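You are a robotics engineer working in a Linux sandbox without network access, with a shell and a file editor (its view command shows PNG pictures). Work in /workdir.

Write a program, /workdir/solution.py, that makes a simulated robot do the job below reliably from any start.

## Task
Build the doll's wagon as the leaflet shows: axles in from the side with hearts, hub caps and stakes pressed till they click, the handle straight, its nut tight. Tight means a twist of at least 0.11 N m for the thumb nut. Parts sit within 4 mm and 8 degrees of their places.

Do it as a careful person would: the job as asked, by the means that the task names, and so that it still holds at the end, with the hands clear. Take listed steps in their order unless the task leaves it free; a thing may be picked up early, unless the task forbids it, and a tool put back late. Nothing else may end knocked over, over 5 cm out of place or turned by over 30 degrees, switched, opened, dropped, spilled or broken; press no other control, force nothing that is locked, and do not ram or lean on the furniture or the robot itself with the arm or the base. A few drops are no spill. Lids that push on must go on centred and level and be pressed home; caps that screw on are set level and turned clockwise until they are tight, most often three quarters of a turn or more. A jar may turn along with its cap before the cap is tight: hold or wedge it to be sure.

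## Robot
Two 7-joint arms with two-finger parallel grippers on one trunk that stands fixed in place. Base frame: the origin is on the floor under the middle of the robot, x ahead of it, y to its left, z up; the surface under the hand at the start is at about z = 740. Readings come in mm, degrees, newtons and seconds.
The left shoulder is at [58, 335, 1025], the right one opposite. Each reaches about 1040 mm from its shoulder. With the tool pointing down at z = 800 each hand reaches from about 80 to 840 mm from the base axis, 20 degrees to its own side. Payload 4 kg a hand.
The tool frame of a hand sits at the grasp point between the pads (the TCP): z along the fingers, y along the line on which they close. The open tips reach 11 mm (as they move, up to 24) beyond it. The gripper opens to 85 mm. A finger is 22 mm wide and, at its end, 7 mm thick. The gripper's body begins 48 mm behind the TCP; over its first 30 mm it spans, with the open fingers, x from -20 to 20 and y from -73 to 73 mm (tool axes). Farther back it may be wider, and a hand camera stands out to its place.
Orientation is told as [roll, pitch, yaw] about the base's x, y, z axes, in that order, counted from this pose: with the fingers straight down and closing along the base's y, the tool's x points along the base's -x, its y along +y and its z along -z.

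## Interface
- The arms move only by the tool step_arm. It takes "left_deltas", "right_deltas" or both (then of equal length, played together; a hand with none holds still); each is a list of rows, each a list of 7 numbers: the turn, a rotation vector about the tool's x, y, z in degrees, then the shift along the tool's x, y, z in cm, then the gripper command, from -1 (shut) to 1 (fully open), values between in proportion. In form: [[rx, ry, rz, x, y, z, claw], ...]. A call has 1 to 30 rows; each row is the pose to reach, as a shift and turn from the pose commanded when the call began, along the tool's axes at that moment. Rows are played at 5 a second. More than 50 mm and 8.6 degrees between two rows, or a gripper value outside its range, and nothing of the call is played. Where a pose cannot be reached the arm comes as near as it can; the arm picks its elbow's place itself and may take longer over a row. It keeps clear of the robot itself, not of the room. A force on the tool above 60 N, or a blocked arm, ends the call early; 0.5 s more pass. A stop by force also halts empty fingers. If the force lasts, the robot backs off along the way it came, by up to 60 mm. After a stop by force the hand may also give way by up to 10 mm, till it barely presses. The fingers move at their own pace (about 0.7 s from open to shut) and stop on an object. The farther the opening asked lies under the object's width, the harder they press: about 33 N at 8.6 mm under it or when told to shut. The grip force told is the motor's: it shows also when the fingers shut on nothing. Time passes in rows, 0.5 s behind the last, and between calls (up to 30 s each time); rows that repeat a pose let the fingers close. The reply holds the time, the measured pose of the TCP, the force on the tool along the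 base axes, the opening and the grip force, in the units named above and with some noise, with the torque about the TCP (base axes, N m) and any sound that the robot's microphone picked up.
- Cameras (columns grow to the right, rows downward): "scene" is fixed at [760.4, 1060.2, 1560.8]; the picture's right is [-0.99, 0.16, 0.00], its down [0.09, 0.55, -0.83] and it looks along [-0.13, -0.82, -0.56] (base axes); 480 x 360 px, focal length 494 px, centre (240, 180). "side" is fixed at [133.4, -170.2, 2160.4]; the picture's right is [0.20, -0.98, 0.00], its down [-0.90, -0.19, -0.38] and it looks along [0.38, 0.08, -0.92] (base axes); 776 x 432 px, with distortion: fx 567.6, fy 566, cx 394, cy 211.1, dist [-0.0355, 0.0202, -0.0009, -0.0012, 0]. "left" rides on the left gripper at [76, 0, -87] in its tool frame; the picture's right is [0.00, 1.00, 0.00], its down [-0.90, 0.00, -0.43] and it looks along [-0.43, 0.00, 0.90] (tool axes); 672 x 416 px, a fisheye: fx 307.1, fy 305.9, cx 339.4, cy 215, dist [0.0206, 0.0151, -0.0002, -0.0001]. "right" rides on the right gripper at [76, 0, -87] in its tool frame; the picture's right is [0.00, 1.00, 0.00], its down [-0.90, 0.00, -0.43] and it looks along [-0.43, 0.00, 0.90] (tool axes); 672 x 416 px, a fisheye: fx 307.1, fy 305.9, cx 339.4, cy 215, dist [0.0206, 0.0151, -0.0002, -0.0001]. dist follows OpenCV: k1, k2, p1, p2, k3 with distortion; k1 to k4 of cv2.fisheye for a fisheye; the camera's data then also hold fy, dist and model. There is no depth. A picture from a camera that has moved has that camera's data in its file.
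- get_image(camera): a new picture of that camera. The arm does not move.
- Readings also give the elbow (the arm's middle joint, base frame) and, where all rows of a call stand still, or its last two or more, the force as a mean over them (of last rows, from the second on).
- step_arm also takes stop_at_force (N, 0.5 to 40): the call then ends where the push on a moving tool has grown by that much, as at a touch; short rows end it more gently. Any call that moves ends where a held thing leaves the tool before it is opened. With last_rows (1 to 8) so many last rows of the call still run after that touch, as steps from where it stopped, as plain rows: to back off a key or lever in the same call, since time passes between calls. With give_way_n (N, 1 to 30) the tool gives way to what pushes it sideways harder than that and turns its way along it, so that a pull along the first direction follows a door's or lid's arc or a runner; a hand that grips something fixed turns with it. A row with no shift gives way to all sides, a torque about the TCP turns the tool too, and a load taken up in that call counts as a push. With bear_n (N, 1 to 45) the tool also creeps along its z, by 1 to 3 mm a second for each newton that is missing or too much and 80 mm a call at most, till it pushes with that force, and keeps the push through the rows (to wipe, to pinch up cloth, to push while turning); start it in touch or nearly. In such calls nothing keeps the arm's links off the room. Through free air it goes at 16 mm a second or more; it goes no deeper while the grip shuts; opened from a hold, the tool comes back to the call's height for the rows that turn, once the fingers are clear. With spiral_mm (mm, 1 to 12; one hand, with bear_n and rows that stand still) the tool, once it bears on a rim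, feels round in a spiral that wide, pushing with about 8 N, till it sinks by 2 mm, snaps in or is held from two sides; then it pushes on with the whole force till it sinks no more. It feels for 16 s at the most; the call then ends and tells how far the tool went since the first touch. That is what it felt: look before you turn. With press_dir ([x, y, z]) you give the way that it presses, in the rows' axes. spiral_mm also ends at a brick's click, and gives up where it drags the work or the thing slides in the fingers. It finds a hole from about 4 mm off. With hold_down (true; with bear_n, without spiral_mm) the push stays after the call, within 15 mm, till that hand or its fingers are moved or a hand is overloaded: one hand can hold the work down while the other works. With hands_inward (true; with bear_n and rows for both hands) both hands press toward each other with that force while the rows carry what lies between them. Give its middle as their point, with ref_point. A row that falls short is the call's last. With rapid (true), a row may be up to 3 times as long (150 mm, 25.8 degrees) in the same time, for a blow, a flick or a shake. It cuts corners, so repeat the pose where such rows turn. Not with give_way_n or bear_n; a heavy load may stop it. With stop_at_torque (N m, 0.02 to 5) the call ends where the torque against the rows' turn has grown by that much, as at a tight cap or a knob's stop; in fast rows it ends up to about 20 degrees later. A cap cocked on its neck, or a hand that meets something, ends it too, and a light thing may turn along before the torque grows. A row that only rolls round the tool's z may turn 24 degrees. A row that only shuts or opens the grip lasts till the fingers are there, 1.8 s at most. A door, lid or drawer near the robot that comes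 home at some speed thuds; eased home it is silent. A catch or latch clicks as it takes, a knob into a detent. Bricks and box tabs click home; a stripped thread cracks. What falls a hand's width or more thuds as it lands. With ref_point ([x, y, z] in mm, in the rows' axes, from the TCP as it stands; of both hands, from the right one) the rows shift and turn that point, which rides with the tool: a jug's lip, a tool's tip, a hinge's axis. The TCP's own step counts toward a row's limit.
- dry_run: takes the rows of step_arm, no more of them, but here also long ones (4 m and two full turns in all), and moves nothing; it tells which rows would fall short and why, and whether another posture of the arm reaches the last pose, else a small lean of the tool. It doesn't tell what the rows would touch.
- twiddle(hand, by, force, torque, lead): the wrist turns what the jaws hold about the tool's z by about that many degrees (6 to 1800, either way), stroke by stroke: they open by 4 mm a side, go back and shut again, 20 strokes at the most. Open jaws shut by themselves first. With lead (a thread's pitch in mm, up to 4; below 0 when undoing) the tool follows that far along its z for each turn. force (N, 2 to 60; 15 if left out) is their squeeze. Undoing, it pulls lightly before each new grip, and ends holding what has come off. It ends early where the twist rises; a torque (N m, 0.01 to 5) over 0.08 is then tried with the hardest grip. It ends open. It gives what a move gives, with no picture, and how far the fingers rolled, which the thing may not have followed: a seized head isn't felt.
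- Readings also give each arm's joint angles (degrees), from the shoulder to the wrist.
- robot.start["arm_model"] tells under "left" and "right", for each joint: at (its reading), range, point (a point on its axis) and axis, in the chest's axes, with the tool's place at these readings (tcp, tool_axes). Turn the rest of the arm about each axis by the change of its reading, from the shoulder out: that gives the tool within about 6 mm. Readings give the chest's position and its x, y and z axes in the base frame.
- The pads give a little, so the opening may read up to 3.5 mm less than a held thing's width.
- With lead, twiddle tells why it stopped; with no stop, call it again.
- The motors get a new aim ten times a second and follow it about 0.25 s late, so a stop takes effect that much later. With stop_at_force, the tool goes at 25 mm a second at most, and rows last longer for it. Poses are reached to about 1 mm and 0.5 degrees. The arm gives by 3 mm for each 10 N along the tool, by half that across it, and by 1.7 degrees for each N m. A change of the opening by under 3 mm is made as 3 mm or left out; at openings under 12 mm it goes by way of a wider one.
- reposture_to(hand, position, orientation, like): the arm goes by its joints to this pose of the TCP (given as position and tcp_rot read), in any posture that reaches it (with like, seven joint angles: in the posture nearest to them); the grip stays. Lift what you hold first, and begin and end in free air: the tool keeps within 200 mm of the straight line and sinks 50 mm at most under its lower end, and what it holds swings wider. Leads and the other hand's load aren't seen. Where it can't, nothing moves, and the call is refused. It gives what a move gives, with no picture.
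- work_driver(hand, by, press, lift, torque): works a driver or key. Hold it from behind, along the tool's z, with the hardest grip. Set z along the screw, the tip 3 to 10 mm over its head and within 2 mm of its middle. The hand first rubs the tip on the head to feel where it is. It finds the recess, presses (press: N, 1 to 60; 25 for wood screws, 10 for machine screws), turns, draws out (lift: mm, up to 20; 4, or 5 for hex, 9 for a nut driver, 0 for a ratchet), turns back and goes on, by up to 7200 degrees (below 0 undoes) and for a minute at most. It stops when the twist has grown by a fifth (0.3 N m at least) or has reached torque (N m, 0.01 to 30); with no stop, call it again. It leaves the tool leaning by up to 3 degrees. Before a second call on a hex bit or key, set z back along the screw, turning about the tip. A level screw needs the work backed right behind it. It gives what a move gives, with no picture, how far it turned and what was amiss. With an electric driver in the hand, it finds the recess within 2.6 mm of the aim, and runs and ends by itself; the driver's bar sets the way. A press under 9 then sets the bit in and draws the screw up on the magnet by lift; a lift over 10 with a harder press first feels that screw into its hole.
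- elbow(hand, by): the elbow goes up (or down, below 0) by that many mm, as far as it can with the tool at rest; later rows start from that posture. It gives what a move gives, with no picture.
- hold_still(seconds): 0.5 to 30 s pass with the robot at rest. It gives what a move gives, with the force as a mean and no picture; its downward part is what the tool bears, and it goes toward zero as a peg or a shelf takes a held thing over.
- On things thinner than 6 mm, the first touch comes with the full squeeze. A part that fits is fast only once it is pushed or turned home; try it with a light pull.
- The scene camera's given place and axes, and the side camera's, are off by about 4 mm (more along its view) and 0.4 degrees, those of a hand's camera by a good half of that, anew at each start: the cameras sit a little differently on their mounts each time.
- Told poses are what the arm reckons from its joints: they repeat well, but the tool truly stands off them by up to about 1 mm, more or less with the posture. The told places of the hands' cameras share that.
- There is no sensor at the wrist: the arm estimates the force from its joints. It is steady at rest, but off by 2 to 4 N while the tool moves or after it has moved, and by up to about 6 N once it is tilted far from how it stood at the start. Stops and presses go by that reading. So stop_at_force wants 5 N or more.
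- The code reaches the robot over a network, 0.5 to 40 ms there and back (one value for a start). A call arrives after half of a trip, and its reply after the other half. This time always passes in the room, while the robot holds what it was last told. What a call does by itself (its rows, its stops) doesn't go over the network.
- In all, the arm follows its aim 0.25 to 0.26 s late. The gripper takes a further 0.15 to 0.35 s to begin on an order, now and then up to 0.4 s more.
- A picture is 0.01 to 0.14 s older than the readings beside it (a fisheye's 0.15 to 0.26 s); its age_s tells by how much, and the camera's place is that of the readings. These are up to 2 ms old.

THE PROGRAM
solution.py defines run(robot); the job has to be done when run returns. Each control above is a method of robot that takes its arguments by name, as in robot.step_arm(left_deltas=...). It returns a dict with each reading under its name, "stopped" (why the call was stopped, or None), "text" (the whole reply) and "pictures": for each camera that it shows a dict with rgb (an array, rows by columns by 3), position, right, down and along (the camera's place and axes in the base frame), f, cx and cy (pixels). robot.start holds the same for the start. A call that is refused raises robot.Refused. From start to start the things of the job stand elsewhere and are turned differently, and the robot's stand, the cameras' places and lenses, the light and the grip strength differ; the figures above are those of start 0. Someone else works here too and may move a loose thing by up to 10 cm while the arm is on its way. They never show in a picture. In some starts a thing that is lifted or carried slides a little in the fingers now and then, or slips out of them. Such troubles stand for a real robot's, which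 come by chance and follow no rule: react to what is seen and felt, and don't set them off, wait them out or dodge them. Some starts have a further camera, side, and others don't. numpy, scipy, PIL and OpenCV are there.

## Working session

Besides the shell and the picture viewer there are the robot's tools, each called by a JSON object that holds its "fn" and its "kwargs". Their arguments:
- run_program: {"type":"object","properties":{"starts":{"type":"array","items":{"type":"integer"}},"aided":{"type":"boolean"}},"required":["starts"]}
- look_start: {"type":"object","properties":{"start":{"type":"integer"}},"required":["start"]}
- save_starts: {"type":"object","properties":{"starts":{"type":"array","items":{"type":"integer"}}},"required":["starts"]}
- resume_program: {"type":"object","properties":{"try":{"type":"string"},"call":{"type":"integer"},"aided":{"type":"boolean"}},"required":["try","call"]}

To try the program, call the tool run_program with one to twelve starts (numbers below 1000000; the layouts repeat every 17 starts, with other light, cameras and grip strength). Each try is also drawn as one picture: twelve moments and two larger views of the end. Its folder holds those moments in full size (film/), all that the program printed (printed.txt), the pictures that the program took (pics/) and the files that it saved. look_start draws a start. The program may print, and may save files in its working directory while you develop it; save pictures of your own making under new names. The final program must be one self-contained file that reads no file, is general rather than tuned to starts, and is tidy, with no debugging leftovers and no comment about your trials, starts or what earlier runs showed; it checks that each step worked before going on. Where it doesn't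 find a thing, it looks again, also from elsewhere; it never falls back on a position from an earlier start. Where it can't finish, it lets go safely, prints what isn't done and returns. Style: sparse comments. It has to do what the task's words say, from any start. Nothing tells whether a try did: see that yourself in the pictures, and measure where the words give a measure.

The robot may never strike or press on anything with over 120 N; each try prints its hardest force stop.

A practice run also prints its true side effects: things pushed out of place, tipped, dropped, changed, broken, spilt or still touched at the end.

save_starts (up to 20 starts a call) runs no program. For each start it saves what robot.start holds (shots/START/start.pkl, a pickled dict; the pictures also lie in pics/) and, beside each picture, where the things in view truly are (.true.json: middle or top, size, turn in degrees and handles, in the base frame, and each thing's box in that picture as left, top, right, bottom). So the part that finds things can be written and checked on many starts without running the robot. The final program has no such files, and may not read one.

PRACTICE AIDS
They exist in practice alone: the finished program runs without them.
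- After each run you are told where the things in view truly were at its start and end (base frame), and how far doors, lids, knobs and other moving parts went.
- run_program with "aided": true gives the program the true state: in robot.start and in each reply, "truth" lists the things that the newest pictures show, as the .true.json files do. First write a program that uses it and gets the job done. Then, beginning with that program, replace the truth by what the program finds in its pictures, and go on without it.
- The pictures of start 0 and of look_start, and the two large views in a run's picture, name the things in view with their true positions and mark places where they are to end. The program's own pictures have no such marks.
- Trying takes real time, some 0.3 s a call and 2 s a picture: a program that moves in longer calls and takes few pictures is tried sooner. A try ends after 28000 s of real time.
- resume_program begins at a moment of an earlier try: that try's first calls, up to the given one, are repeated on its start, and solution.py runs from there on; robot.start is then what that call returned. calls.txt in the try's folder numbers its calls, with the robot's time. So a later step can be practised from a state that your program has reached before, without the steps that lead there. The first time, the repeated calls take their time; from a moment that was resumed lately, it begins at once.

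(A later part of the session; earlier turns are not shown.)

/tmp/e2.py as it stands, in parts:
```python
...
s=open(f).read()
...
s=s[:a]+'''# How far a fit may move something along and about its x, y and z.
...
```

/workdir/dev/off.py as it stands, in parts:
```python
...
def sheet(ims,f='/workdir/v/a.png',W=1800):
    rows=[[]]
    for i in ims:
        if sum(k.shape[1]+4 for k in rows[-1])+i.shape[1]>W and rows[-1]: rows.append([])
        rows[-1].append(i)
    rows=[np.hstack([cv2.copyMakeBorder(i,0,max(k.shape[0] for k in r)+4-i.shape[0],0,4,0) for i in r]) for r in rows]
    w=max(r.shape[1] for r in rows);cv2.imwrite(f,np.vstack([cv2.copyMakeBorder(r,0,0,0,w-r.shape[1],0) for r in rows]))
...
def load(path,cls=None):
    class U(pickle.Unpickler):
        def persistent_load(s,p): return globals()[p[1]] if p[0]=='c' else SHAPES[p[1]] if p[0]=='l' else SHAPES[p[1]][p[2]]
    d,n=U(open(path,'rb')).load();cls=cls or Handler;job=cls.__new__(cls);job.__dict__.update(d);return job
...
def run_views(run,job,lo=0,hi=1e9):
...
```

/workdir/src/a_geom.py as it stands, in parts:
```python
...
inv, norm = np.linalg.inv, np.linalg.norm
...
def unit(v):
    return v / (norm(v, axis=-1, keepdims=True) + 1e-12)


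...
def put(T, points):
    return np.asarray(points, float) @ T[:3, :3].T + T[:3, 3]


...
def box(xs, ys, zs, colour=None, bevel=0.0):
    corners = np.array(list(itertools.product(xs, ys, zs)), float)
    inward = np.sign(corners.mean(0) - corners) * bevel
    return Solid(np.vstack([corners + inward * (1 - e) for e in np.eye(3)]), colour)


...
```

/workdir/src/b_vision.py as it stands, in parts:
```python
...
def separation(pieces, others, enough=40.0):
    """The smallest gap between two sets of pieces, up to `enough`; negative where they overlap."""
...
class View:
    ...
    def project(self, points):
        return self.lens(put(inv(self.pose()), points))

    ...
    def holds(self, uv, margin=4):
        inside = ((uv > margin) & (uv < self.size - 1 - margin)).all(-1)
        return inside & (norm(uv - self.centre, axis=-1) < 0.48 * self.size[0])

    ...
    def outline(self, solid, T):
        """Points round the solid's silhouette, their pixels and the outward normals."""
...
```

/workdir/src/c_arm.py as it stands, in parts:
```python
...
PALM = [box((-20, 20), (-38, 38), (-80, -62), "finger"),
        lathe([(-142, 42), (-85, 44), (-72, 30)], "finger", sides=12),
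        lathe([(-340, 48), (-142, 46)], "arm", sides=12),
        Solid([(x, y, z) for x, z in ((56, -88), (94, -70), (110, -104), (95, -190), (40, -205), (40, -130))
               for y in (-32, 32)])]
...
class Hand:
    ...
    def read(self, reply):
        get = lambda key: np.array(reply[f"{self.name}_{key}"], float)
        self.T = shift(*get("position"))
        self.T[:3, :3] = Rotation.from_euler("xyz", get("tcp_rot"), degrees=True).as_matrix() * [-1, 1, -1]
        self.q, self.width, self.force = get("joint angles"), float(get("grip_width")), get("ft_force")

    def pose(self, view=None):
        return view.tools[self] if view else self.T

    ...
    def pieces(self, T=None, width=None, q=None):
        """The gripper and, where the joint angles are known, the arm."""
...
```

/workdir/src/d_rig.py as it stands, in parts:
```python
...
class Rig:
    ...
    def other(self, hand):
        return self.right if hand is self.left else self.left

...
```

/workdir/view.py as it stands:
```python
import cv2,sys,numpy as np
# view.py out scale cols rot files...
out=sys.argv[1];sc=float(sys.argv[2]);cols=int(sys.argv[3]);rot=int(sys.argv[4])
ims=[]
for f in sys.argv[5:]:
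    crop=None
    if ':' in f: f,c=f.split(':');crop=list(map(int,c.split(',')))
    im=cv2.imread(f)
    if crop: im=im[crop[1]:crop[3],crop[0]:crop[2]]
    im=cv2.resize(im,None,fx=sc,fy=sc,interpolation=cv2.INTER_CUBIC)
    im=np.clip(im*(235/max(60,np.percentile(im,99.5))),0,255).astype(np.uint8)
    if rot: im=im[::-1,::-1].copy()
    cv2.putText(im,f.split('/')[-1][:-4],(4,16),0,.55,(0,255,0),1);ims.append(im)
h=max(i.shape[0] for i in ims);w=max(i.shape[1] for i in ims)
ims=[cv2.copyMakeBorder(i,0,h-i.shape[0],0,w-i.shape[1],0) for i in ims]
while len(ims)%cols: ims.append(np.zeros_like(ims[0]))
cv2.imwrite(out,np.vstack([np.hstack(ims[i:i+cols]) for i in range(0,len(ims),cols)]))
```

{"fn": "run_program", "kwargs": {"starts": [1,2,3,4,6,7,8,13], "aided": true}}

```text
start 1: the program ran to its end; ended at 1244 s after 680 calls; force stops 0; side effects: none; picture: runs/043_start1/film.png
truly, at the start (base frame, mm): doll wagon body middle [597.0, 20.0, 768.0], turned 89.0 degrees; wagon axle middle [670.0, 280.0, 761.0], turned 145.0 degrees; wagon wheel middle [490.0, 409.0, 774.0], turned -79.0 degrees; wagon wheel middle [506.0, 331.0, 774.0], turned -79.0 degrees; wagon axle middle [706.0, 255.0, 761.0], turned 145.0 degrees; wagon wheel middle [545.0, 420.0, 774.0], turned -79.0 degrees; wagon wheel middle [560.0, 342.0, 774.0], turned -79.0 degrees; long side rail middle [583.0, -206.0, 745.0], turned -164.0 degrees; short end rail middle [755.0, -287.0, 745.0], turned -91.0 degrees; long side rail middle [637.0, -397.0, 745.0], turned 87.0 degrees; short end rail middle [476.0, -309.0, 745.0], turned -179.0 degrees; wagon handle middle [870.0, -280.0, 744.0], turned 64.0 degrees; hub cap middle [805.0, 355.0, 746.0], turned -117.0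 degrees; hub cap middle [691.0, -6.0, 746.0], turned -49.0 degrees; corner stake middle [674.0, -160.0, 748.0], turned -121.0 degrees; corner stake middle [698.0, -251.0, 748.0], turned 141.0 degrees
truly, at the end (base frame, mm): doll wagon body middle [516.0, -102.0, 782.0], turned 80.0 degrees; wagon axle middle [521.0, -76.0, 767.0], turned 80.0 degrees; wagon wheel middle [436.0, -186.0, 768.0], turned -101.0 degrees; wagon wheel middle [559.0, -209.0, 768.0], turned -100.0 degrees; wagon axle middle [500.0, -198.0, 767.0], turned 79.0 degrees; wagon wheel middle [581.0, -86.0, 768.0], turned 80.0 degrees; wagon wheel middle [456.0, -65.0, 768.0], turned -100.0 degrees; long side rail middle [430.0, -388.0, 745.0], turned -180.0 degrees; short end rail middle [755.0, -287.0, 745.0], turned -91.0 degrees; long side rail middle [637.0, -397.0, 745.0], turned 87.0 degrees; short end rail middle [476.0, -309.0, 745.0], turned -179.0 degrees; wagon handle middle [870.0, -280.0, 744.0], turned 64.0 degrees; hub cap middle [443.0, -63.0, 767.0], turned -100.0 degrees; hub cap middle [422.0, -184.0, 767.0], turned -101.0 degrees; corner stake middle [674.0, -160.0, 748.0], turned -121.0 degrees; corner stake middle [698.0, -251.0, 748.0], turned 141.0 degrees
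rear right stake: the fingers met something at the stake
 not self.recognise(body, [self.overview], before, 50)
                    ~~~~~~~~~~~~~~^^^^^^^^^^^^^^^^^^^^^^^^^^^^^^^^^^^
  File "solution.py", line 2006, in _r
    B = thing.middle(); r = _recognise(self, thing, views, *a, **k)
                            ~~~~~~~~~~^^^^^^^^^^^^^^^^^^^^^^^^^^^^^
  File "solution.py", line 960, in recognise
    for thing.T in poses[thing.lost:]:
                   ~~~~~^^^^^^^^^^^^^
TypeError: slice indices must be integers or None or have an __index__ method

start 2: the program ran to its end; ended at 1456 s after 744 calls; force stops 0; side effects: none; picture: runs/043_start2/film.png
truly, at the start (base frame, mm): doll wagon body middle [644.0, 26.0, 768.0], turned 86.0 degrees; wagon axle middle [674.0, 298.0, 761.0], turned -180.0 degrees; wagon wheel middle [562.0, 301.0, 774.0], turned -90.0 degrees; wagon wheel middle [562.0, 221.0, 774.0], turned -90.0 degrees; wagon axle middle [718.0, 298.0, 761.0], turned -180.0 degrees; wagon wheel middle [618.0, 301.0, 774.0], turned -90.0 degrees; wagon wheel middle [618.0, 221.0, 774.0], turned -90.0 degrees; long side rail middle [583.0, -295.0, 745.0], turned -1.0 degrees; short end rail middle [749.0, -216.0, 745.0], turned -95.0 degrees; long side rail middle [534.0, -416.0, 745.0], turned 56.0 degrees; short end rail middle [743.0, -356.0, 745.0], turned -113.0 degrees; wagon handle middle [500.0, -13.0, 744.0], turned -111.0 degrees; hub cap middle [763.0, 109.0, 746.0], turned -143.0 degrees; hub cap middle [610.0, -199.0, 746.0], turned 157.0 degrees; corner stake middle [760.0, 328.0, 748.0], turned 153.0 degrees; corner stake middle [542.0, -177.0, 748.0], turned -93.0 degrees
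truly, at the end (base frame, mm): doll wagon body middle [509.0, -100.0, 782.0], turned 80.0 degrees; wagon axle middle [492.0, -197.0, 767.0], turned 81.0 degrees; wagon wheel middle [431.0, -187.0, 768.0], turned -100.0 degrees; wagon wheel middle [576.0, -86.0, 768.0], turned -100.0 degrees; wagon axle middle [515.0, -75.0, 767.0], turned 79.0 degrees; wagon wheel middle [451.0, -64.0, 768.0], turned -100.0 degrees; wagon wheel middle [554.0, -207.0, 768.0], turned -99.0 degrees; long side rail middle [650.0, -220.0, 745.0], turned -90.0 degrees; short end rail middle [749.0, -216.0, 745.0], turned -95.0 degrees; long side rail middle [534.0, -416.0, 745.0], turned 56.0 degrees; short end rail middle [743.0, -356.0, 745.0], turned -113.0 degrees; wagon handle middle [390.0, 84.0, 744.0], turned 60.0 degrees; hub cap middle [437.0, -62.0, 767.0], turned -100.0 degrees; hub cap middle [414.0, -184.0, 767.0], turned -99.0 degrees; corner stake middle [529.0, -229.0, 827.0], turned 94.0 degrees; corner stake middle [446.0, -214.0, 827.0], turned -39.0 degrees
rear left stake: the fingers met something at the long rail
front right stake: the stake cannot be taken
front right stake: the stake cannot be taken
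front right stake: the stake cannot be taken
front right stake: the stake cannot be taken
front right stake: the stake cannot be taken
front right stake: the stake cannot be taken
halt troubles 1456

start 3: the program ran to its end; ended at 437 s after 226 calls; force stops 0; side effects: none; picture: runs/043_start3/film.png
truly, at the start (base frame, mm): doll wagon body middle [605.0, 49.0, 768.0], turned 90.0 degrees; wagon axle middle [700.0, 371.0, 761.0], turned -175.0 degrees; wagon wheel middle [501.0, 398.0, 774.0], turned -103.0 degrees; wagon wheel middle [484.0, 320.0, 774.0], turned -103.0 degrees; wagon axle middle [744.0, 375.0, 761.0], turned -175.0 degrees; wagon wheel middle [556.0, 386.0, 774.0], turned -103.0 degrees; wagon wheel middle [538.0, 308.0, 774.0], turned -103.0 degrees; long side rail middle [540.0, -224.0, 745.0], turned 8.0 degrees; short end rail middle [651.0, -372.0, 745.0], turned -147.0 degrees; long side rail middle [554.0, -300.0, 745.0], turned 178.0 degrees; short end rail middle [706.0, -192.0, 745.0], turned 61.0 degrees; wagon handle middle [416.0, 49.0, 744.0], turned 28.0 degrees; hub cap middle [689.0, 163.0, 746.0], turned -18.0 degrees; hub cap middle [506.0, 198.0, 746.0], turned -82.0 degrees; corner stake middle [691.0, 228.0, 748.0], turned -6.0 degrees; corner stake middle [438.0, 179.0, 748.0], turned 131.0 degrees
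truly, at the end (base frame, mm): doll wagon body middle [527.0, -134.0, 768.0], turned 1.0 degrees; wagon axle middle [553.0, -130.0, 783.0], turned -179.0 degrees; wagon wheel middle [501.0, 398.0, 774.0], turned -102.0 degrees; wagon wheel middle [484.0, 320.0, 774.0], turned -102.0 degrees; wagon axle middle [744.0, 375.0, 761.0], turned -176.0 degrees; wagon wheel middle [552.0, -71.0, 782.0], turned 1.0 degrees; wagon wheel middle [538.0, 308.0, 774.0], turned -102.0 degrees; long side rail middle [540.0, -224.0, 745.0], turned 8.0 degrees; short end rail middle [651.0, -372.0, 745.0], turned -147.0 degrees; long side rail middle [554.0, -300.0, 745.0], turned 178.0 degrees; short end rail middle [706.0, -192.0, 745.0], turned 61.0 degrees; wagon handle middle [416.0, 49.0, 744.0], turned 28.0 degrees; hub cap middle [689.0, 163.0, 746.0], turned -18.0 degrees; hub cap middle [506.0, 198.0, 746.0], turned -82.0 degrees; corner stake middle [691.0, 228.0, 748.0], turned -6.0 degrees; corner stake middle [438.0, 179.0, 748.0], turned 131.0 degrees
front axle: the body is not where it was
 not self.recognise(body, [self.overview], before, 50)
                    ~~~~~~~~~~~~~~^^^^^^^^^^^^^^^^^^^^^^^^^^^^^^^^^^^
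  File "solution.py", line 2006, in _r
    B = thing.middle(); r = _recognise(self, thing, views, *a, **k)
                            ~~~~~~~~~~^^^^^^^^^^^^^^^^^^^^^^^^^^^^^
  File "solution.py", line 960, in recognise
    for thing.T in poses[thing.lost:]:
                   ~~~~~^^^^^^^^^^^^^
TypeError: slice indices must be integers or None or have an __index__ method

start 4: the program ran to its end; ended at 598 s after 296 calls; force stops 0; side effects: none; picture: runs/043_start4/film.png
truly, at the start (base frame, mm): doll wagon body middle [598.0, -77.0, 768.0], turned 90.0 degrees; wagon axle middle [729.0, 286.0, 761.0], turned 166.0 degrees; wagon wheel middle [466.0, 310.0, 774.0], turned -66.0 degrees; wagon wheel middle [499.0, 237.0, 774.0], turned -66.0 degrees; wagon axle middle [772.0, 275.0, 761.0], turned 166.0 degrees; wagon wheel middle [517.0, 333.0, 774.0], turned -66.0 degrees; wagon wheel middle [550.0, 260.0, 774.0], turned -66.0 degrees; long side rail middle [578.0, -317.0, 745.0], turned 9.0 degrees; short end rail middle [797.0, -365.0, 745.0], turned -82.0 degrees; long side rail middle [591.0, -526.0, 745.0], turned 29.0 degrees; short end rail middle [738.0, -322.0, 745.0], turned -97.0 degrees; wagon handle middle [439.0, -148.0, 744.0], turned 125.0 degrees; hub cap middle [588.0, 122.0, 746.0], turned -61.0 degrees; hub cap middle [436.0, 75.0, 746.0], turned -166.0 degrees; corner stake middle [752.0, 130.0, 748.0], turned 15.0 degrees; corner stake middle [467.0, -144.0, 752.0], turned -4.0 degrees
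truly, at the end (base frame, mm): doll wagon body middle [530.0, -162.0, 768.0], turned 1.0 degrees; wagon axle middle [556.0, -162.0, 784.0], turned -178.0 degrees; wagon wheel middle [466.0, 310.0, 774.0], turned -66.0 degrees; wagon wheel middle [430.0, -81.0, 781.0], turned 1.0 degrees; wagon axle middle [430.0, -65.0, 781.0], turned -169.0 degrees; wagon wheel middle [517.0, 333.0, 774.0], turned -66.0 degrees; wagon wheel middle [555.0, -100.0, 782.0], turned 1.0 degrees; long side rail middle [578.0, -317.0, 745.0], turned 9.0 degrees; short end rail middle [797.0, -365.0, 745.0], turned -82.0 degrees; long side rail middle [591.0, -526.0, 745.0], turned 29.0 degrees; short end rail middle [738.0, -322.0, 745.0], turned -97.0 degrees; wagon handle middle [291.0, 53.0, 744.0], turned -120.0 degrees; hub cap middle [588.0, 122.0, 746.0], turned -61.0 degrees; hub cap middle [436.0, 75.0, 746.0], turned -166.0 degrees; corner stake middle [752.0, 130.0, 748.0], turned 15.0 degrees; corner stake middle [331.0, -28.0, 748.0], turned 26.0 degrees
rear axle: something slipped from the left hand
 not self.recognise(body, [self.overview], before, 50)
                    ~~~~~~~~~~~~~~^^^^^^^^^^^^^^^^^^^^^^^^^^^^^^^^^^^
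  File "solution.py", line 2006, in _r
    B = thing.middle(); r = _recognise(self, thing, views, *a, **k)
                            ~~~~~~~~~~^^^^^^^^^^^^^^^^^^^^^^^^^^^^^
  File "solution.py", line 960, in recognise
    for thing.T in poses[thing.lost:]:
                   ~~~~~^^^^^^^^^^^^^
TypeError: slice indices must be integers or None or have an __index__ method

start 6: the program ran to its end; ended at 1954 s after 943 calls; force stops 0; side effects: none; picture: runs/043_start6/film.png
truly, at the start (base frame, mm): doll wagon body middle [617.0, -167.0, 768.0], turned 91.0 degrees; wagon axle middle [694.0, 229.0, 761.0], turned 157.0 degrees; wagon wheel middle [537.0, 240.0, 774.0], turned -96.0 degrees; wagon wheel middle [529.0, 161.0, 774.0], turned -96.0 degrees; wagon axle middle [734.0, 212.0, 761.0], turned 157.0 degrees; wagon wheel middle [593.0, 235.0, 774.0], turned -96.0 degrees; wagon wheel middle [585.0, 155.0, 774.0], turned -96.0 degrees; long side rail middle [431.0, -368.0, 745.0], turned -12.0 degrees; short end rail middle [733.0, -552.0, 745.0], turned -117.0 degrees; long side rail middle [447.0, -506.0, 745.0], turned 143.0 degrees; short end rail middle [766.0, -437.0, 745.0], turned -164.0 degrees; wagon handle middle [466.0, -62.0, 744.0], turned 99.0 degrees; hub cap middle [662.0, 19.0, 746.0], turned -62.0 degrees; hub cap middle [803.0, 171.0, 746.0], turned -102.0 degrees; corner stake middle [595.0, 5.0, 748.0], turned 147.0 degrees; corner stake middle [551.0, -402.0, 748.0], turned 18.0 degrees
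truly, at the end (base frame, mm): doll wagon body middle [489.0, -118.0, 782.0], turned 70.0 degrees; wagon axle middle [498.0, -93.0, 767.0], turned 69.0 degrees; wagon wheel middle [556.0, -115.0, 768.0], turned -110.0 degrees; wagon wheel middle [397.0, -187.0, 768.0], turned -111.0 degrees; wagon axle middle [458.0, -211.0, 767.0], turned -111.0 degrees; wagon wheel middle [516.0, -233.0, 768.0], turned -111.0 degrees; wagon wheel middle [437.0, -70.0, 768.0], turned -111.0 degrees; long side rail middle [438.0, -136.0, 827.0], turned 70.0 degrees; short end rail middle [508.0, -69.0, 837.0], turned -20.0 degrees; long side rail middle [515.0, -165.0, 827.0], turned -110.0 degrees; short end rail middle [446.0, -232.0, 837.0], turned -20.0 degrees; wagon handle middle [538.0, 21.0, 782.0], turned 72.0 degrees; hub cap middle [424.0, -65.0, 767.0], turned -111.0 degrees; hub cap middle [384.0, -182.0, 767.0], turned -111.0 degrees; corner stake middle [407.0, -219.0, 826.0], turned 39.0 degrees; corner stake middle [467.0, -55.0, 826.0], turned -96.0 degrees
rear right stake: the wagon is not where it was
 not self.recognise(body, [self.overview], before, 50)
                    ~~~~~~~~~~~~~~^^^^^^^^^^^^^^^^^^^^^^^^^^^^^^^^^^^
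  File "solution.py", line 2006, in _r
    B = thing.middle(); r = _recognise(self, thing, views, *a, **k)
                            ~~~~~~~~~~^^^^^^^^^^^^^^^^^^^^^^^^^^^^^
  File "solution.py", line 960, in recognise
    for thing.T in poses[thing.lost:]:
                   ~~~~~^^^^^^^^^^^^^
TypeError: slice indices must be integers or None or have an __index__ method

start 7: the program ran to its end; ended at 430 s after 217 calls; force stops 0; side effects: none; picture: runs/043_start7/film.png
truly, at the start (base frame, mm): doll wagon body middle [615.0, -187.0, 768.0], turned 84.0 degrees; wagon axle middle [617.0, 181.0, 761.0], turned 151.0 degrees; wagon wheel middle [440.0, 129.0, 774.0], turned -116.0 degrees; wagon wheel middle [404.0, 57.0, 774.0], turned -116.0 degrees; wagon axle middle [655.0, 159.0, 761.0], turned 151.0 degrees; wagon wheel middle [490.0, 104.0, 774.0], turned -116.0 degrees; wagon wheel middle [455.0, 32.0, 774.0], turned -116.0 degrees; long side rail middle [608.0, -408.0, 745.0], turned -9.0 degrees; short end rail middle [745.0, -374.0, 745.0], turned -95.0 degrees; long side rail middle [662.0, -603.0, 745.0], turned 105.0 degrees; short end rail middle [855.0, -483.0, 745.0], turned 36.0 degrees; wagon handle middle [406.0, -195.0, 744.0], turned -73.0 degrees; hub cap middle [517.0, -113.0, 746.0], turned -39.0 degrees; hub cap middle [737.0, 255.0, 746.0], turned 3.0 degrees; corner stake middle [702.0, -2.0, 748.0], turned -15.0 degrees; corner stake middle [497.0, -259.0, 748.0], turned -80.0 degrees
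truly, at the end (base frame, mm): doll wagon body middle [507.0, -255.0, 768.0], turned 0.0 degrees; wagon axle middle [616.0, 181.0, 761.0], turned 151.0 degrees; wagon wheel middle [533.0, -193.0, 782.0], turned -180.0 degrees; wagon wheel middle [405.0, 57.0, 774.0], turned -117.0 degrees; wagon axle middle [533.0, -250.0, 783.0], turned -180.0 degrees; wagon wheel middle [491.0, 104.0, 774.0], turned -117.0 degrees; wagon wheel middle [455.0, 32.0, 774.0], turned -117.0 degrees; long side rail middle [608.0, -408.0, 745.0], turned -9.0 degrees; short end rail middle [745.0, -374.0, 745.0], turned -95.0 degrees; long side rail middle [662.0, -603.0, 745.0], turned 105.0 degrees; short end rail middle [855.0, -483.0, 745.0], turned 36.0 degrees; wagon handle middle [291.0, -27.0, 744.0], turned -150.0 degrees; hub cap middle [517.0, -113.0, 746.0], turned -39.0 degrees; hub cap middle [737.0, 255.0, 746.0], turned 3.0 degrees; corner stake middle [702.0, -2.0, 748.0], turned -15.0 degrees; corner stake middle [429.0, -387.0, 748.0], turned 2.0 degrees
front axle: something slipped from the right hand
 not self.recognise(body, [self.overview], before, 50)
                    ~~~~~~~~~~~~~~^^^^^^^^^^^^^^^^^^^^^^^^^^^^^^^^^^^
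  File "solution.py", line 2006, in _r
    B = thing.middle(); r = _recognise(self, thing, views, *a, **k)
                            ~~~~~~~~~~^^^^^^^^^^^^^^^^^^^^^^^^^^^^^
  File "solution.py", line 960, in recognise
    for thing.T in poses[thing.lost:]:
                   ~~~~~^^^^^^^^^^^^^
TypeError: slice indices must be integers or None or have an __index__ method

start 8: the program ran to its end; ended at 1138 s after 567 calls; force stops 0; side effects: none; picture: runs/043_start8/film.png
truly, at the start (base frame, mm): doll wagon body middle [619.0, -58.0, 768.0], turned 90.0 degrees; wagon axle middle [674.0, 248.0, 761.0], turned -180.0 degrees; wagon wheel middle [515.0, 249.0, 774.0], turned -69.0 degrees; wagon wheel middle [544.0, 174.0, 774.0], turned -69.0 degrees; wagon axle middle [718.0, 248.0, 761.0], turned -180.0 degrees; wagon wheel middle [567.0, 269.0, 774.0], turned -69.0 degrees; wagon wheel middle [596.0, 194.0, 774.0], turned -69.0 degrees; long side rail middle [568.0, -344.0, 745.0], turned -4.0 degrees; short end rail middle [808.0, -457.0, 745.0], turned 53.0 degrees; long side rail middle [560.0, -390.0, 745.0], turned 1.0 degrees; short end rail middle [567.0, -463.0, 745.0], turned -24.0 degrees; wagon handle middle [397.0, -133.0, 744.0], turned 21.0 degrees; hub cap middle [755.0, 349.0, 746.0], turned 111.0 degrees; hub cap middle [724.0, 100.0, 746.0], turned -13.0 degrees; corner stake middle [483.0, 94.0, 748.0], turned 139.0 degrees; corner stake middle [698.0, -221.0, 748.0], turned 151.0 degrees
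truly, at the end (base frame, mm): doll wagon body middle [491.0, -130.0, 782.0], turned 70.0 degrees; wagon axle middle [458.0, -223.0, 767.0], turned -109.0 degrees; wagon wheel middle [397.0, -202.0, 768.0], turned -110.0 degrees; wagon wheel middle [517.0, -243.0, 768.0], turned 70.0 degrees; wagon axle middle [501.0, -106.0, 767.0], turned 70.0 degrees; wagon wheel middle [441.0, -84.0, 768.0], turned -110.0 degrees; wagon wheel middle [559.0, -127.0, 768.0], turned 70.0 degrees; long side rail middle [568.0, -344.0, 745.0], turned -4.0 degrees; short end rail middle [808.0, -457.0, 745.0], turned 53.0 degrees; long side rail middle [560.0, -390.0, 745.0], turned 1.0 degrees; short end rail middle [567.0, -463.0, 745.0], turned -24.0 degrees; wagon handle middle [291.0, -49.0, 744.0], turned -150.0 degrees; hub cap middle [427.0, -79.0, 767.0], turned -110.0 degrees; hub cap middle [383.0, -197.0, 767.0], turned 71.0 degrees; corner stake middle [488.0, -260.0, 827.0], turned -93.0 degrees; corner stake middle [410.0, -231.0, 827.0], turned 56.0 degrees
 not self.recognise(body, [self.overview], before, 50)
                    ~~~~~~~~~~~~~~^^^^^^^^^^^^^^^^^^^^^^^^^^^^^^^^^^^
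  File "solution.py", line 2006, in _r
    B = thing.middle(); r = _recognise(self, thing, views, *a, **k)
                            ~~~~~~~~~~^^^^^^^^^^^^^^^^^^^^^^^^^^^^^
  File "solution.py", line 960, in recognise
    for thing.T in poses[thing.lost:]:
                   ~~~~~^^^^^^^^^^^^^
TypeError: slice indices must be integers or None or have an __index__ method

start 13: the program ran to its end; ended at 2399 s after 1091 calls; force stops 0; side effects: none; picture: runs/043_start13/film.png
truly, at the start (base frame, mm): doll wagon body middle [605.0, -65.0, 768.0], turned 94.0 degrees; wagon axle middle [690.0, 294.0, 761.0], turned 172.0 degrees; wagon wheel middle [420.0, 200.0, 774.0], turned -57.0 degrees; wagon wheel middle [464.0, 133.0, 774.0], turned -57.0 degrees; wagon axle middle [734.0, 288.0, 761.0], turned 172.0 degrees; wagon wheel middle [467.0, 230.0, 774.0], turned -57.0 degrees; wagon wheel middle [511.0, 163.0, 774.0], turned -57.0 degrees; long side rail middle [446.0, -196.0, 745.0], turned 96.0 degrees; short end rail middle [712.0, -293.0, 745.0], turned -115.0 degrees; long side rail middle [458.0, -421.0, 745.0], turned 135.0 degrees; short end rail middle [852.0, -316.0, 745.0], turned -169.0 degrees; wagon handle middle [555.0, -269.0, 744.0], turned -16.0 degrees; hub cap middle [698.0, -85.0, 746.0], turned 112.0 degrees; hub cap middle [742.0, 53.0, 746.0], turned -69.0 degrees; corner stake middle [668.0, -313.0, 748.0], turned 145.0 degrees; corner stake middle [488.0, -54.0, 748.0], turned -93.0 degrees
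truly, at the end (base frame, mm): doll wagon body middle [507.0, -115.0, 782.0], turned 79.0 degrees; wagon axle middle [512.0, -90.0, 767.0], turned 79.0 degrees; wagon wheel middle [426.0, -199.0, 768.0], turned -101.0 degrees; wagon wheel middle [551.0, -225.0, 768.0], turned 79.0 degrees; wagon axle middle [490.0, -212.0, 767.0], turned 79.0 degrees; wagon wheel middle [450.0, -78.0, 768.0], turned -101.0 degrees; wagon wheel middle [573.0, -103.0, 768.0], turned 79.0 degrees; long side rail middle [540.0, -159.0, 827.0], turned 78.0 degrees; short end rail middle [481.0, -235.0, 837.0], turned -12.0 degrees; long side rail middle [459.0, -141.0, 827.0], turned -102.0 degrees; short end rail middle [518.0, -65.0, 837.0], turned -12.0 degrees; wagon handle middle [536.0, 29.0, 784.0], turned 80.0 degrees; hub cap middle [412.0, -197.0, 767.0], turned 79.0 degrees; hub cap middle [435.0, -75.0, 767.0], turned 79.0 degrees; corner stake middle [558.0, -73.0, 826.0], turned -146.0 degrees; corner stake middle [523.0, -244.0, 826.0], turned 64.0 degrees
turning the wagon over: the handle is not where it was
left: [] 2377
```

```bash
cd /workdir; cat > tb <<'E'
#!/bin/bash
# tb run [before] : context of troubles
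./lg $1 'fit#|TROUBLE|> |FORCE|STEP' ${W:-160} | grep -B${2:-3} -A${3:-0} TROUBLE | sed -e "s/\['.*'\([a-z_]*:[0-9]*\)', '\([a-z_]*:[0-9]*\)'\]/\1 \2/" | head -${H:-24}
E
chmod +x tb; for s in 1 3 4 7 6 13; do echo "== $s"; ./tb 043_start$s/ 3; done 2>&1 | sed 's/^\[[0-9]* [0-9]*s\]/&/' | cut -c1-165; for s in 1 3 4 6 7 8; do ./lg 043_start$s/ 'fit#' | tail -1; done
```

```text
== 1
sed: can't read /workdir/runs/043_start1/calls.txt/log.txt: Not a directory
== 3
sed: can't read /workdir/runs/043_start3/calls.txt/log.txt: Not a directory
== 4
sed: can't read /workdir/runs/043_start4/calls.txt/log.txt: Not a directory
== 7
sed: can't read /workdir/runs/043_start7/calls.txt/log.txt: Not a directory
== 6
sed: can't read /workdir/runs/043_start6/calls.txt/log.txt: Not a directory
== 13
sed: can't read /workdir/runs/043_start13/calls.txt/log.txt: Not a directorysed: can't read /workdir/runs/043_start1/calls.txt/log.txt: Not a directory
sed: can't read /workdir/runs/043_start3/calls.txt/log.txt: Not a directory
sed: can't read /workdir/runs/043_start4/calls.txt/log.txt: Not a directory
sed: can't read /workdir/runs/043_start6/calls.txt/log.txt: Not a directory
sed: can't read /workdir/runs/043_start7/calls.txt/log.txt: Not a directory
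sed: can't read /workdir/runs/043_start8/calls.txt/log.txt: Not a directory
```

```bash
cd /workdir; for s in 1 3 4 7 6 13; do echo "== $s"; ./tb 043_start$s 2; done 2>&1 | cut -c1-150; echo; for s in 1 3 4 6 7 8; do ./lg 043_start$s 'fit#' 130| tail -1; done
```

```text
== 1
[658 1206s] fit#68 reach stake on - q=0.98 ok moved [ 0. -0.3 -0. ] [-0. -0. -0.9] true-[-1 1 1] tilt98
[661 1211s] step_ l 7 [ 641.7 -161. 786.4] w 24.1 F [-1.4 2.3 -0.4] {'stop_at_force': 12}  stopped in row 5 (left hand): FORCE
[661 1211s] TROUBLE the fingers met something at the stake take:1224 reach:1213
== 3
[71 126s] > take left body [604.1 48. 767.9] slant 0 at [-62. 0. -50.2] open 42 pen 0.0
[78 149s] fit#10 reach body on - q=0.06 FAIL moved [-5.3 -9. 0. ] [-0. -0. -1.7] true-[-61 -55 0] yaw-1.9 tilt180
[78 149s] TROUBLE the body is not where it was take:1224 reach:1205
== 4
[264 531s] step_ l 28 [424.3 -16.9 804.3] w 5.9 F [ 0.8 0.1 -1.2] {'stop_at_force': 5}  stopped in row 17 (left hand): FORCE
[267 538s] step_ l 28 [425.9 -17.9 808.3] w 5.9 F [ 1.1 0.2 -0.6] {'stop_at_force': 5}  stopped in row 17 (left hand): FORCE
[274 555s] TROUBLE something slipped from the left hand grip:748 play:730
== 7
[78 159s] fit#12 reach stake on - q=0.88 ok moved [ 0.2 0.2 -0. ] [ 0. -0. -0.2] true-[ -73 -207 1] tilt98
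[83 168s] > set_down right stake [ 502.5 -180.6 807.3]
[87 176s] TROUBLE something slipped from the right hand lines:737 play:730
== 6
[547 1128s] > present left stake [606.9 87.8 807.5]
[556 1144s] fit#67 doubt body q=0.09 FAIL moved [-0.3 0.5 0. ] [-0. -0. -0.4] true-[ 0 11 0] yaw-8.1 tilt0
[556 1144s] TROUBLE the wagon is not where it was present:1529 still_there:1524
== 13
[469 966s] > take right handle [ 555. -268.8 744.5] slant 180 at [94. 0. 23.1] open 62 pen 0.6
[475 979s] fit#58 reach handle on - q=0.00 FAIL moved [0. 0. 0.] [-0. 0. -0.] true-[-97 -15 0] yaw10.0 tilt0
[475 979s] TROUBLE the handle is not where it was take:1224 reach:1205

[680 1244s] fit#71 see_body body on - q=0.96 ok moved [ 9.8 -2.5 -0. ] [-0. 0. 0.] true-[0 0 0] yaw0.2 tilt0
[226 437s] fit#23 see_body body on - q=0.91 ok moved [-1.8 -3.5 0. ] [-0. 0. 1.] true-[ 1 -1 0] yaw-0.1 tilt180
[296 598s] fit#39 see_body body on - q=0.90 ok moved [ 3.3 -12.9 0. ] [-0. 0. 0.7] true-[0 0 0] yaw0.2 tilt180
[943 1954s] fit#119 see_body body on - q=0.70 ok moved [-0.3 -3.1 0. ] [-0. 0. -2.5] true-[ 0 -1 0] yaw0.4 tilt0
[217 430s] fit#26 see_body body on - q=0.91 ok moved [ 0.9 -5.4 0. ] [-0. 0. 0.3] true-[0 0 0] yaw-0.5 tilt180
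[567 1138s] fit#70 see_body body on - q=0.93 ok moved [-3.4 -7.4 -0. ] [-0. 0. -0.] true-[1 0 0] yaw-0.1 tilt0
```

```bash
cd /workdir; ./lg 043_start1 '^\[(64[89]|65[0-9]|66[01]) ' 130 | grep -v MARK; echo; ./lg 043_start6 '^\[(53[2-9]|54[0-9]|55[0-6]) ' 130| grep -v MARK
```

```text
[648 1188s] step_ r 6 [500.3 -98.2 959.2] w 54.7 F [ 0.2 -0.2 -1.5] 
[650 1189s] fit#67 see_body body on - q=0.96 ok moved [-0. 0.3 -0. ] [-0. 0. 0.1] true-[ 0 -1 0] yaw0.3 tilt0
[650 1189s] > take left stake [ 675. -160.3 747.5] slant 53 at [ 21.6 0. -40.6] open 24 pen 0.2
[651 1191s] step_ l 3 [ 330.3 499.5 1001. ] w 55.1 F [-1.5 1.6 0.8] 
[652 1193s] step_ r 7 [ 454.4 -262.2 993.6] w 54.7 F [ 0.1 0.7 -0.6] 
[653 1195s] step_ r 6 [ 370.2 -359.6 1000. ] w 54.7 F [ 1. 0. -1.5] 
[654 1199s] step_ l 18 [603.4 356.5 953.3] w 55.1 F [ 0.5 0.3 -1.1] 
[655 1203s] step_ l 18 [ 608.1 -157.2 813. ] w 55.1 F [0.3 1.9 1. ] 
[656 1205s] repos l 0 [ 609.5 -157. 812.7] w 55.1 F [-0.9 0.6 -1.4] 
[658 1206s] fit#68 reach stake on - q=0.98 ok moved [ 0. -0.3 -0. ] [-0. -0. -0.9] true-[-1 1 1] tilt98
[659 1208s] step_ l 3 [ 609.5 -157. 812.6] w 24.1 F [-1.5 0.7 -1.5] 
[660 1209s] step_ l 5 [ 631.2 -157.5 791.3] w 24.1 F [-1.7 0.8 -0.1] 
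[661 1211s] step_ l 7 [ 641.7 -161. 786.4] w 24.1 F [-1.4 2.3 -0.4] {'stop_at_force': 12}  stopped in row 5 (left hand): FORCE
[661 1211s] TROUBLE the fingers met something at the stake ['fetch_for:1755', 'fetch:1340', 'g:2070', 'take:1224', 'reach:1213']
[661 1211s] > tidy_up

[533 1101s] fit#65 see_body body on - q=0.94 ok moved [-0.1 -0.1 -0. ] [-0. 0. 0.1] true-[-1 0 0] yaw-0.1 tilt0
[533 1101s] > take left stake [607.6 88.5 747.5] slant 45 at [ 20.5 -0. -44.2] open 24 pen 0.0
[534 1103s] step_ l 3 [330.2 499.8 999.9] w 55.2 F [0.7 0.7 0.6] 
[535 1106s] step_ r 12 [ 370. -360.6 1000.4] w 55.2 F [0.3 1.7 1. ] 
[536 1108s] step_ l 6 [ 331.1 500. 1060.1] w 55.2 F [0.5 1.7 1.1] 
[537 1111s] step_ l 14 [499.6 376.9 964.6] w 55.2 F [-0.4 2.4 2.6] 
[538 1114s] step_ l 13 [550.5 39.7 864.4] w 55.2 F [-1.1 3.7 0.6] 
[539 1116s] repos l 0 [550.7 40.5 864.4] w 55.2 F [-1.6 4.2 -0.5] 
[540 1118s] step_ l 6 [550.5 39.6 804.2] w 55.2 F [-0.8 2.9 1.9] 
[542 1119s] fit#66 reach stake on - q=0.91 ok moved [-0.1 -0.8 0. ] [-0. 0. -0.2] true-[-182 -326 80] tilt0
[543 1120s] step_ l 3 [550.6 39.7 804.4] w 23.9 F [-0.8 2.9 1.8] 
[544 1122s] step_ l 5 [568.1 55.3 786. ] w 23.9 F [-1. 1.2 2. ] 
[545 1124s] step_ l 7 [590.1 73.6 765.3] w 23.9 F [-1.4 1. 4.3] {'stop_at_force': 12} 
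[546 1126s] step_ l 3 [590.2 73.2 765.4] w 9.3 F [-1. 1.6 3.9] 
[547 1128s] step_ l 8 [589.6 73.1 825.3] w 9.3 F [-0.5 2.9 -0.2] 
[547 1128s] > present left stake [606.9 87.8 807.5]
[548 1130s] step_ l 8 [590. 73.6 955.2] w 9.3 F [-0.6 1.8 -1. ] 
[549 1135s] step_ l 20 [ 512.3 -231.7 1013.7] w 9.3 F [0.9 1.7 0.8] 
[550 1138s] repos l 0 [ 511.6 -232.1 1014.4] w 9.3 F [0.7 2.8 0.7] 
[551 1140s] step_ l 8 [ 511.3 -231.1 884.4] w 9.3 F [-0.4 0. 2.7] 
[552 1142s] step_ r 9 [ 530.2 -291. 955.7] w 55.2 F [-0.2 1.6 2.6] 
[556 1144s] fit#67 doubt body q=0.09 FAIL moved [-0.3 0.5 0. ] [-0. -0. -0.4] true-[ 0 11 0] yaw-8.1 tilt0
[556 1144s] TROUBLE the wagon is not where it was ['build:1928', 'seat_stake:1760', 'g:2070', 'present:1529', 'still_there:1524']
[556 1144s] > tidy_up
[556 1144s] > set_down left stake [ 507.9 -251.6 864.9]
```

```bash
cd /workdir; ls runs/043_start1/mark* runs/043_start6/mark* | tr '\n' ' ' | sed 's/runs\/043_start[0-9]*\/mark_//g; s/.pkl//g'; echo; cat > /tmp/a.py <<'E'
exec(open('/workdir/dev/off.py').read())
def last(run,n):
    m=max(int(os.path.basename(f)[5:-4]) for f in glob.glob(f'/workdir/runs/{run}/mark_[0-9]*.pkl') if int(os.path.basename(f)[5:-4])<=n)
    return load(f'/workdir/runs/{run}/mark_{m}.pkl',Builder)
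for run,n,P in (('043_start1',658,[(631.2,-157.5,791.3),(641.7,-161,786.4),(655,-158,768)]),('043_start6',542,[(550.5,39.6,804.2),(568,55,786),(590,73.6,765.3)])):
    job=last(run,n);v=run_views(run,job,n,n)[0];h=v.hand;print(h.T[:3,:3].round(2),job.body.T[:3,3])
    for p in P:
        T=h.T.copy();T[:3,3]=p;pc=h.pieces(T,24,h.q)
        print(p,{(i,t.kind):round(g,1) for i,x in enumerate(pc) for t in job.things if (g:=separation([x],t.pieces(),15))<15 and t.kind!='stake'})
E
python3 /tmp/a.py; cat /tmp/a.py | sed -n 2,4p >> dev/off.py
```

```text
213 301 364 403 458 524 607 644 675 73 survey 153 226 278 313 365 418 495 527 54 581 618 671 723 742 764 803 838 870 900 939 survey 
[[ 0.71 -0.05  0.7 ]
 [-0.04 -1.   -0.04]
 [ 0.7   0.   -0.71]] [ 499.39 -134.82  809.7 ]
(631.2, -157.5, 791.3) {(9, 'body'): np.float64(11.1)}
(641.7, -161, 786.4) {(9, 'body'): np.float64(6.2)}
(655, -158, 768) {(9, 'body'): np.float64(1.1)}
[[ 0.46  0.64  0.61]
 [ 0.39 -0.76  0.51]
 [ 0.8   0.   -0.6 ]] [ 481.55 -159.19  809.7 ]
(550.5, 39.6, 804.2) {}
(568, 55, 786) {(9, 'body'): np.float64(2.5)}
(590, 73.6, 765.3) {(0, 'rack'): np.float64(12.0), (9, 'body'): np.float64(3.0), (10, 'body'): np.float64(13.8)}
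```

```bash
cd /workdir; cat > /tmp/a.py <<'E'
exec(open('/workdir/dev/off.py').read())
for run,n,P in (('043_start1',658,[(631.2,-157.5,791.3),(641.7,-161,786.4)]),('043_start6',542,[(568,55,786),(590,73.6,765.3)])):
    job=last(run,n);v=run_views(run,job,n,n)[0];h=v.hand
    for p in P:
        T=h.T.copy();T[:3,3]=p
        S=np.vstack([put(inv(T)@Q,s.skin) for t in job.load(job.body) for s,Q in t.pieces()]);S=S[S[:,2]<-40]
        r=np.hypot(S[:,0],S[:,1]);print(p,[S[i].round().tolist() for i in np.argsort(r)[[0,4,10]]])
E
python3 /tmp/a.py; python3 view.py v/a.png 2.5 2 0 start0/pics/000_scene.png:60,0,420,260; ls runs/043_start1/film
```

```text
(631.2, -157.5, 791.3) [[-49.0, -9.0, -62.0], [-47.0, -33.0, -59.0], [-52.0, 39.0, -50.0]]
(641.7, -161, 786.4) [[-54.0, 0.0, -74.0], [-57.0, 25.0, -76.0], [-61.0, 28.0, -55.0]]
(568, 55, 786) [[-45.0, 6.0, -48.0], [-44.0, 15.0, -86.0], [-48.0, 6.0, -45.0]]
(590, 73.6, 765.3) [[-45.0, 6.0, -83.0], [-45.0, 15.0, -122.0], [-49.0, 6.0, -81.0]]
00_0s.png
01_38s.png
02_97s.png
03_148s.png
04_209s.png
05_291s.png
06_450s.png
07_619s.png
08_764s.png
09_896s.png
10_1103s.png
11_1244s.png
```

View /workdir/v/a.png

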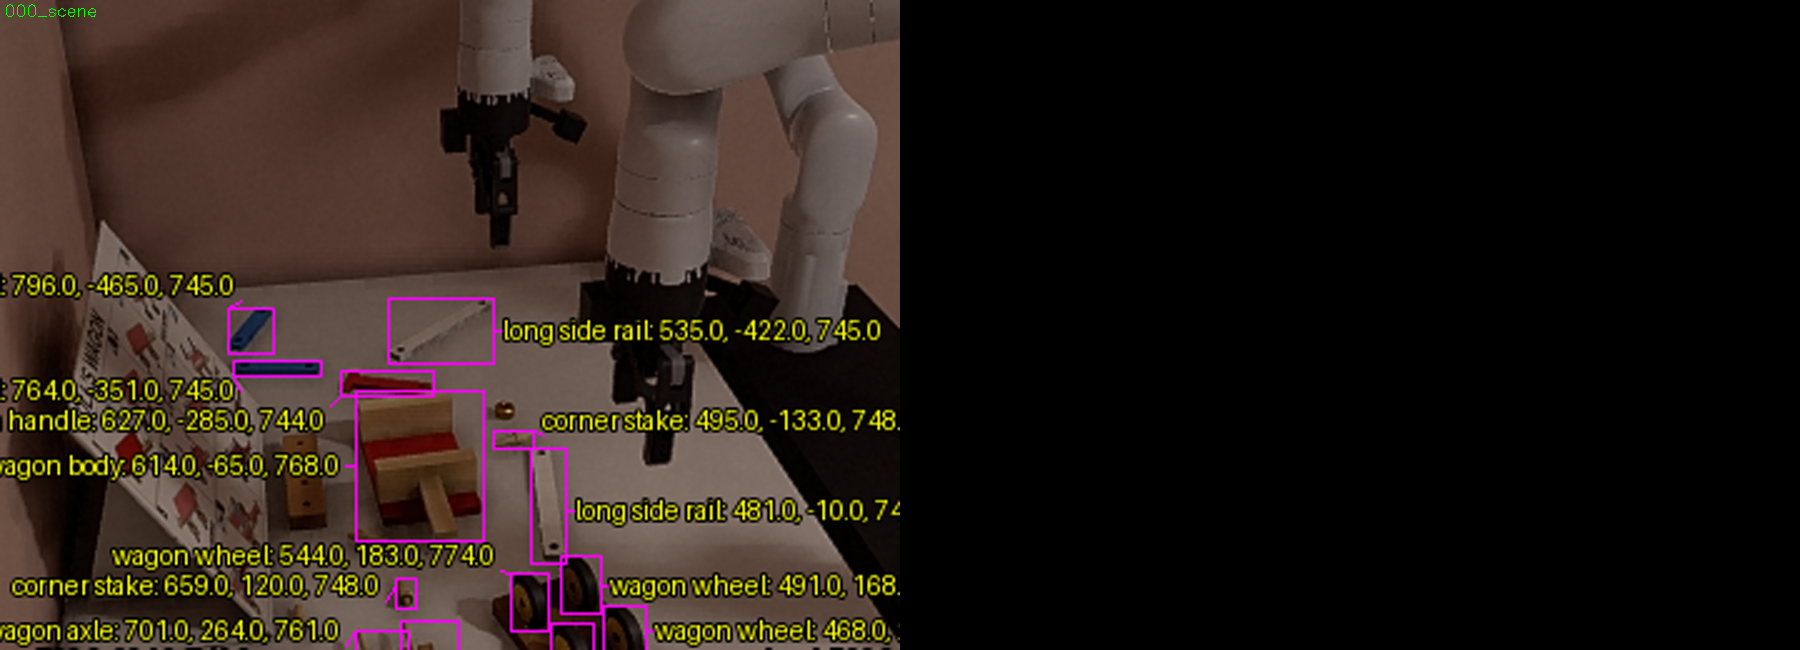

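```bash
cd /workdir; cat > /tmp/a.py <<'E'
exec(open('/workdir/dev/off.py').read())
job=last('043_start13',900);V=run_views('043_start13',job,60,1100);C=[]
for v in V:
    o=job.other(v.hand);T=v.tools[o];p=put(T,(-50,0,-110));uv=v.project(p[None])[0];d=p-v.pose()[:3,3]
    if v.holds(uv,60) and norm(d)<400: C.append((abs(unit(d)@T[:3,1]),abs(unit(d)@T[:3,0]),norm(d),v,o,uv))
ims=[]
for key in (0,1):
  for c in sorted(C,key=lambda c:-c[key])[:2]:
    v,o=c[3:5];T=v.tools[o];print(v.n,np.round(c[:3],2),put(inv(T),v.pose()[:3,3]).round())
    s=3;im=cv2.resize(np.clip((np.clip(v.rgb[...,::-1],0,1.2)/1.2)**.5*255,0,255).astype(np.uint8),None,fx=s,fy=s,interpolation=cv2.INTER_CUBIC)
    B=box((-66,-30),(-22,22),(-132,-80))
    for so,col in [(x,(0,255,0)) for x in PALM]+[(B,(255,0,255))]:
        for u in v.outline(so,T)[1]: cv2.circle(im,tuple(((u+.5)*s).astype(int)),1,col,-1)
    x,y=(c[5]*s).astype(int);ims.append(im[max(y-270,0):y+270,max(x-400,0):x+400])
sheet(ims,W=1700)
E
python3 /tmp/a.py
```

```text
917 [  0.97   0.22 230.71] [   0. -223. -140.]
867 [  0.97   0.23 231.9 ] [   3. -224. -140.]
137 [  0.52   0.83 302.72] [ 201. -156.  -45.]
305 [  0.57   0.78 195.05] [-202.  112. -160.]
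```

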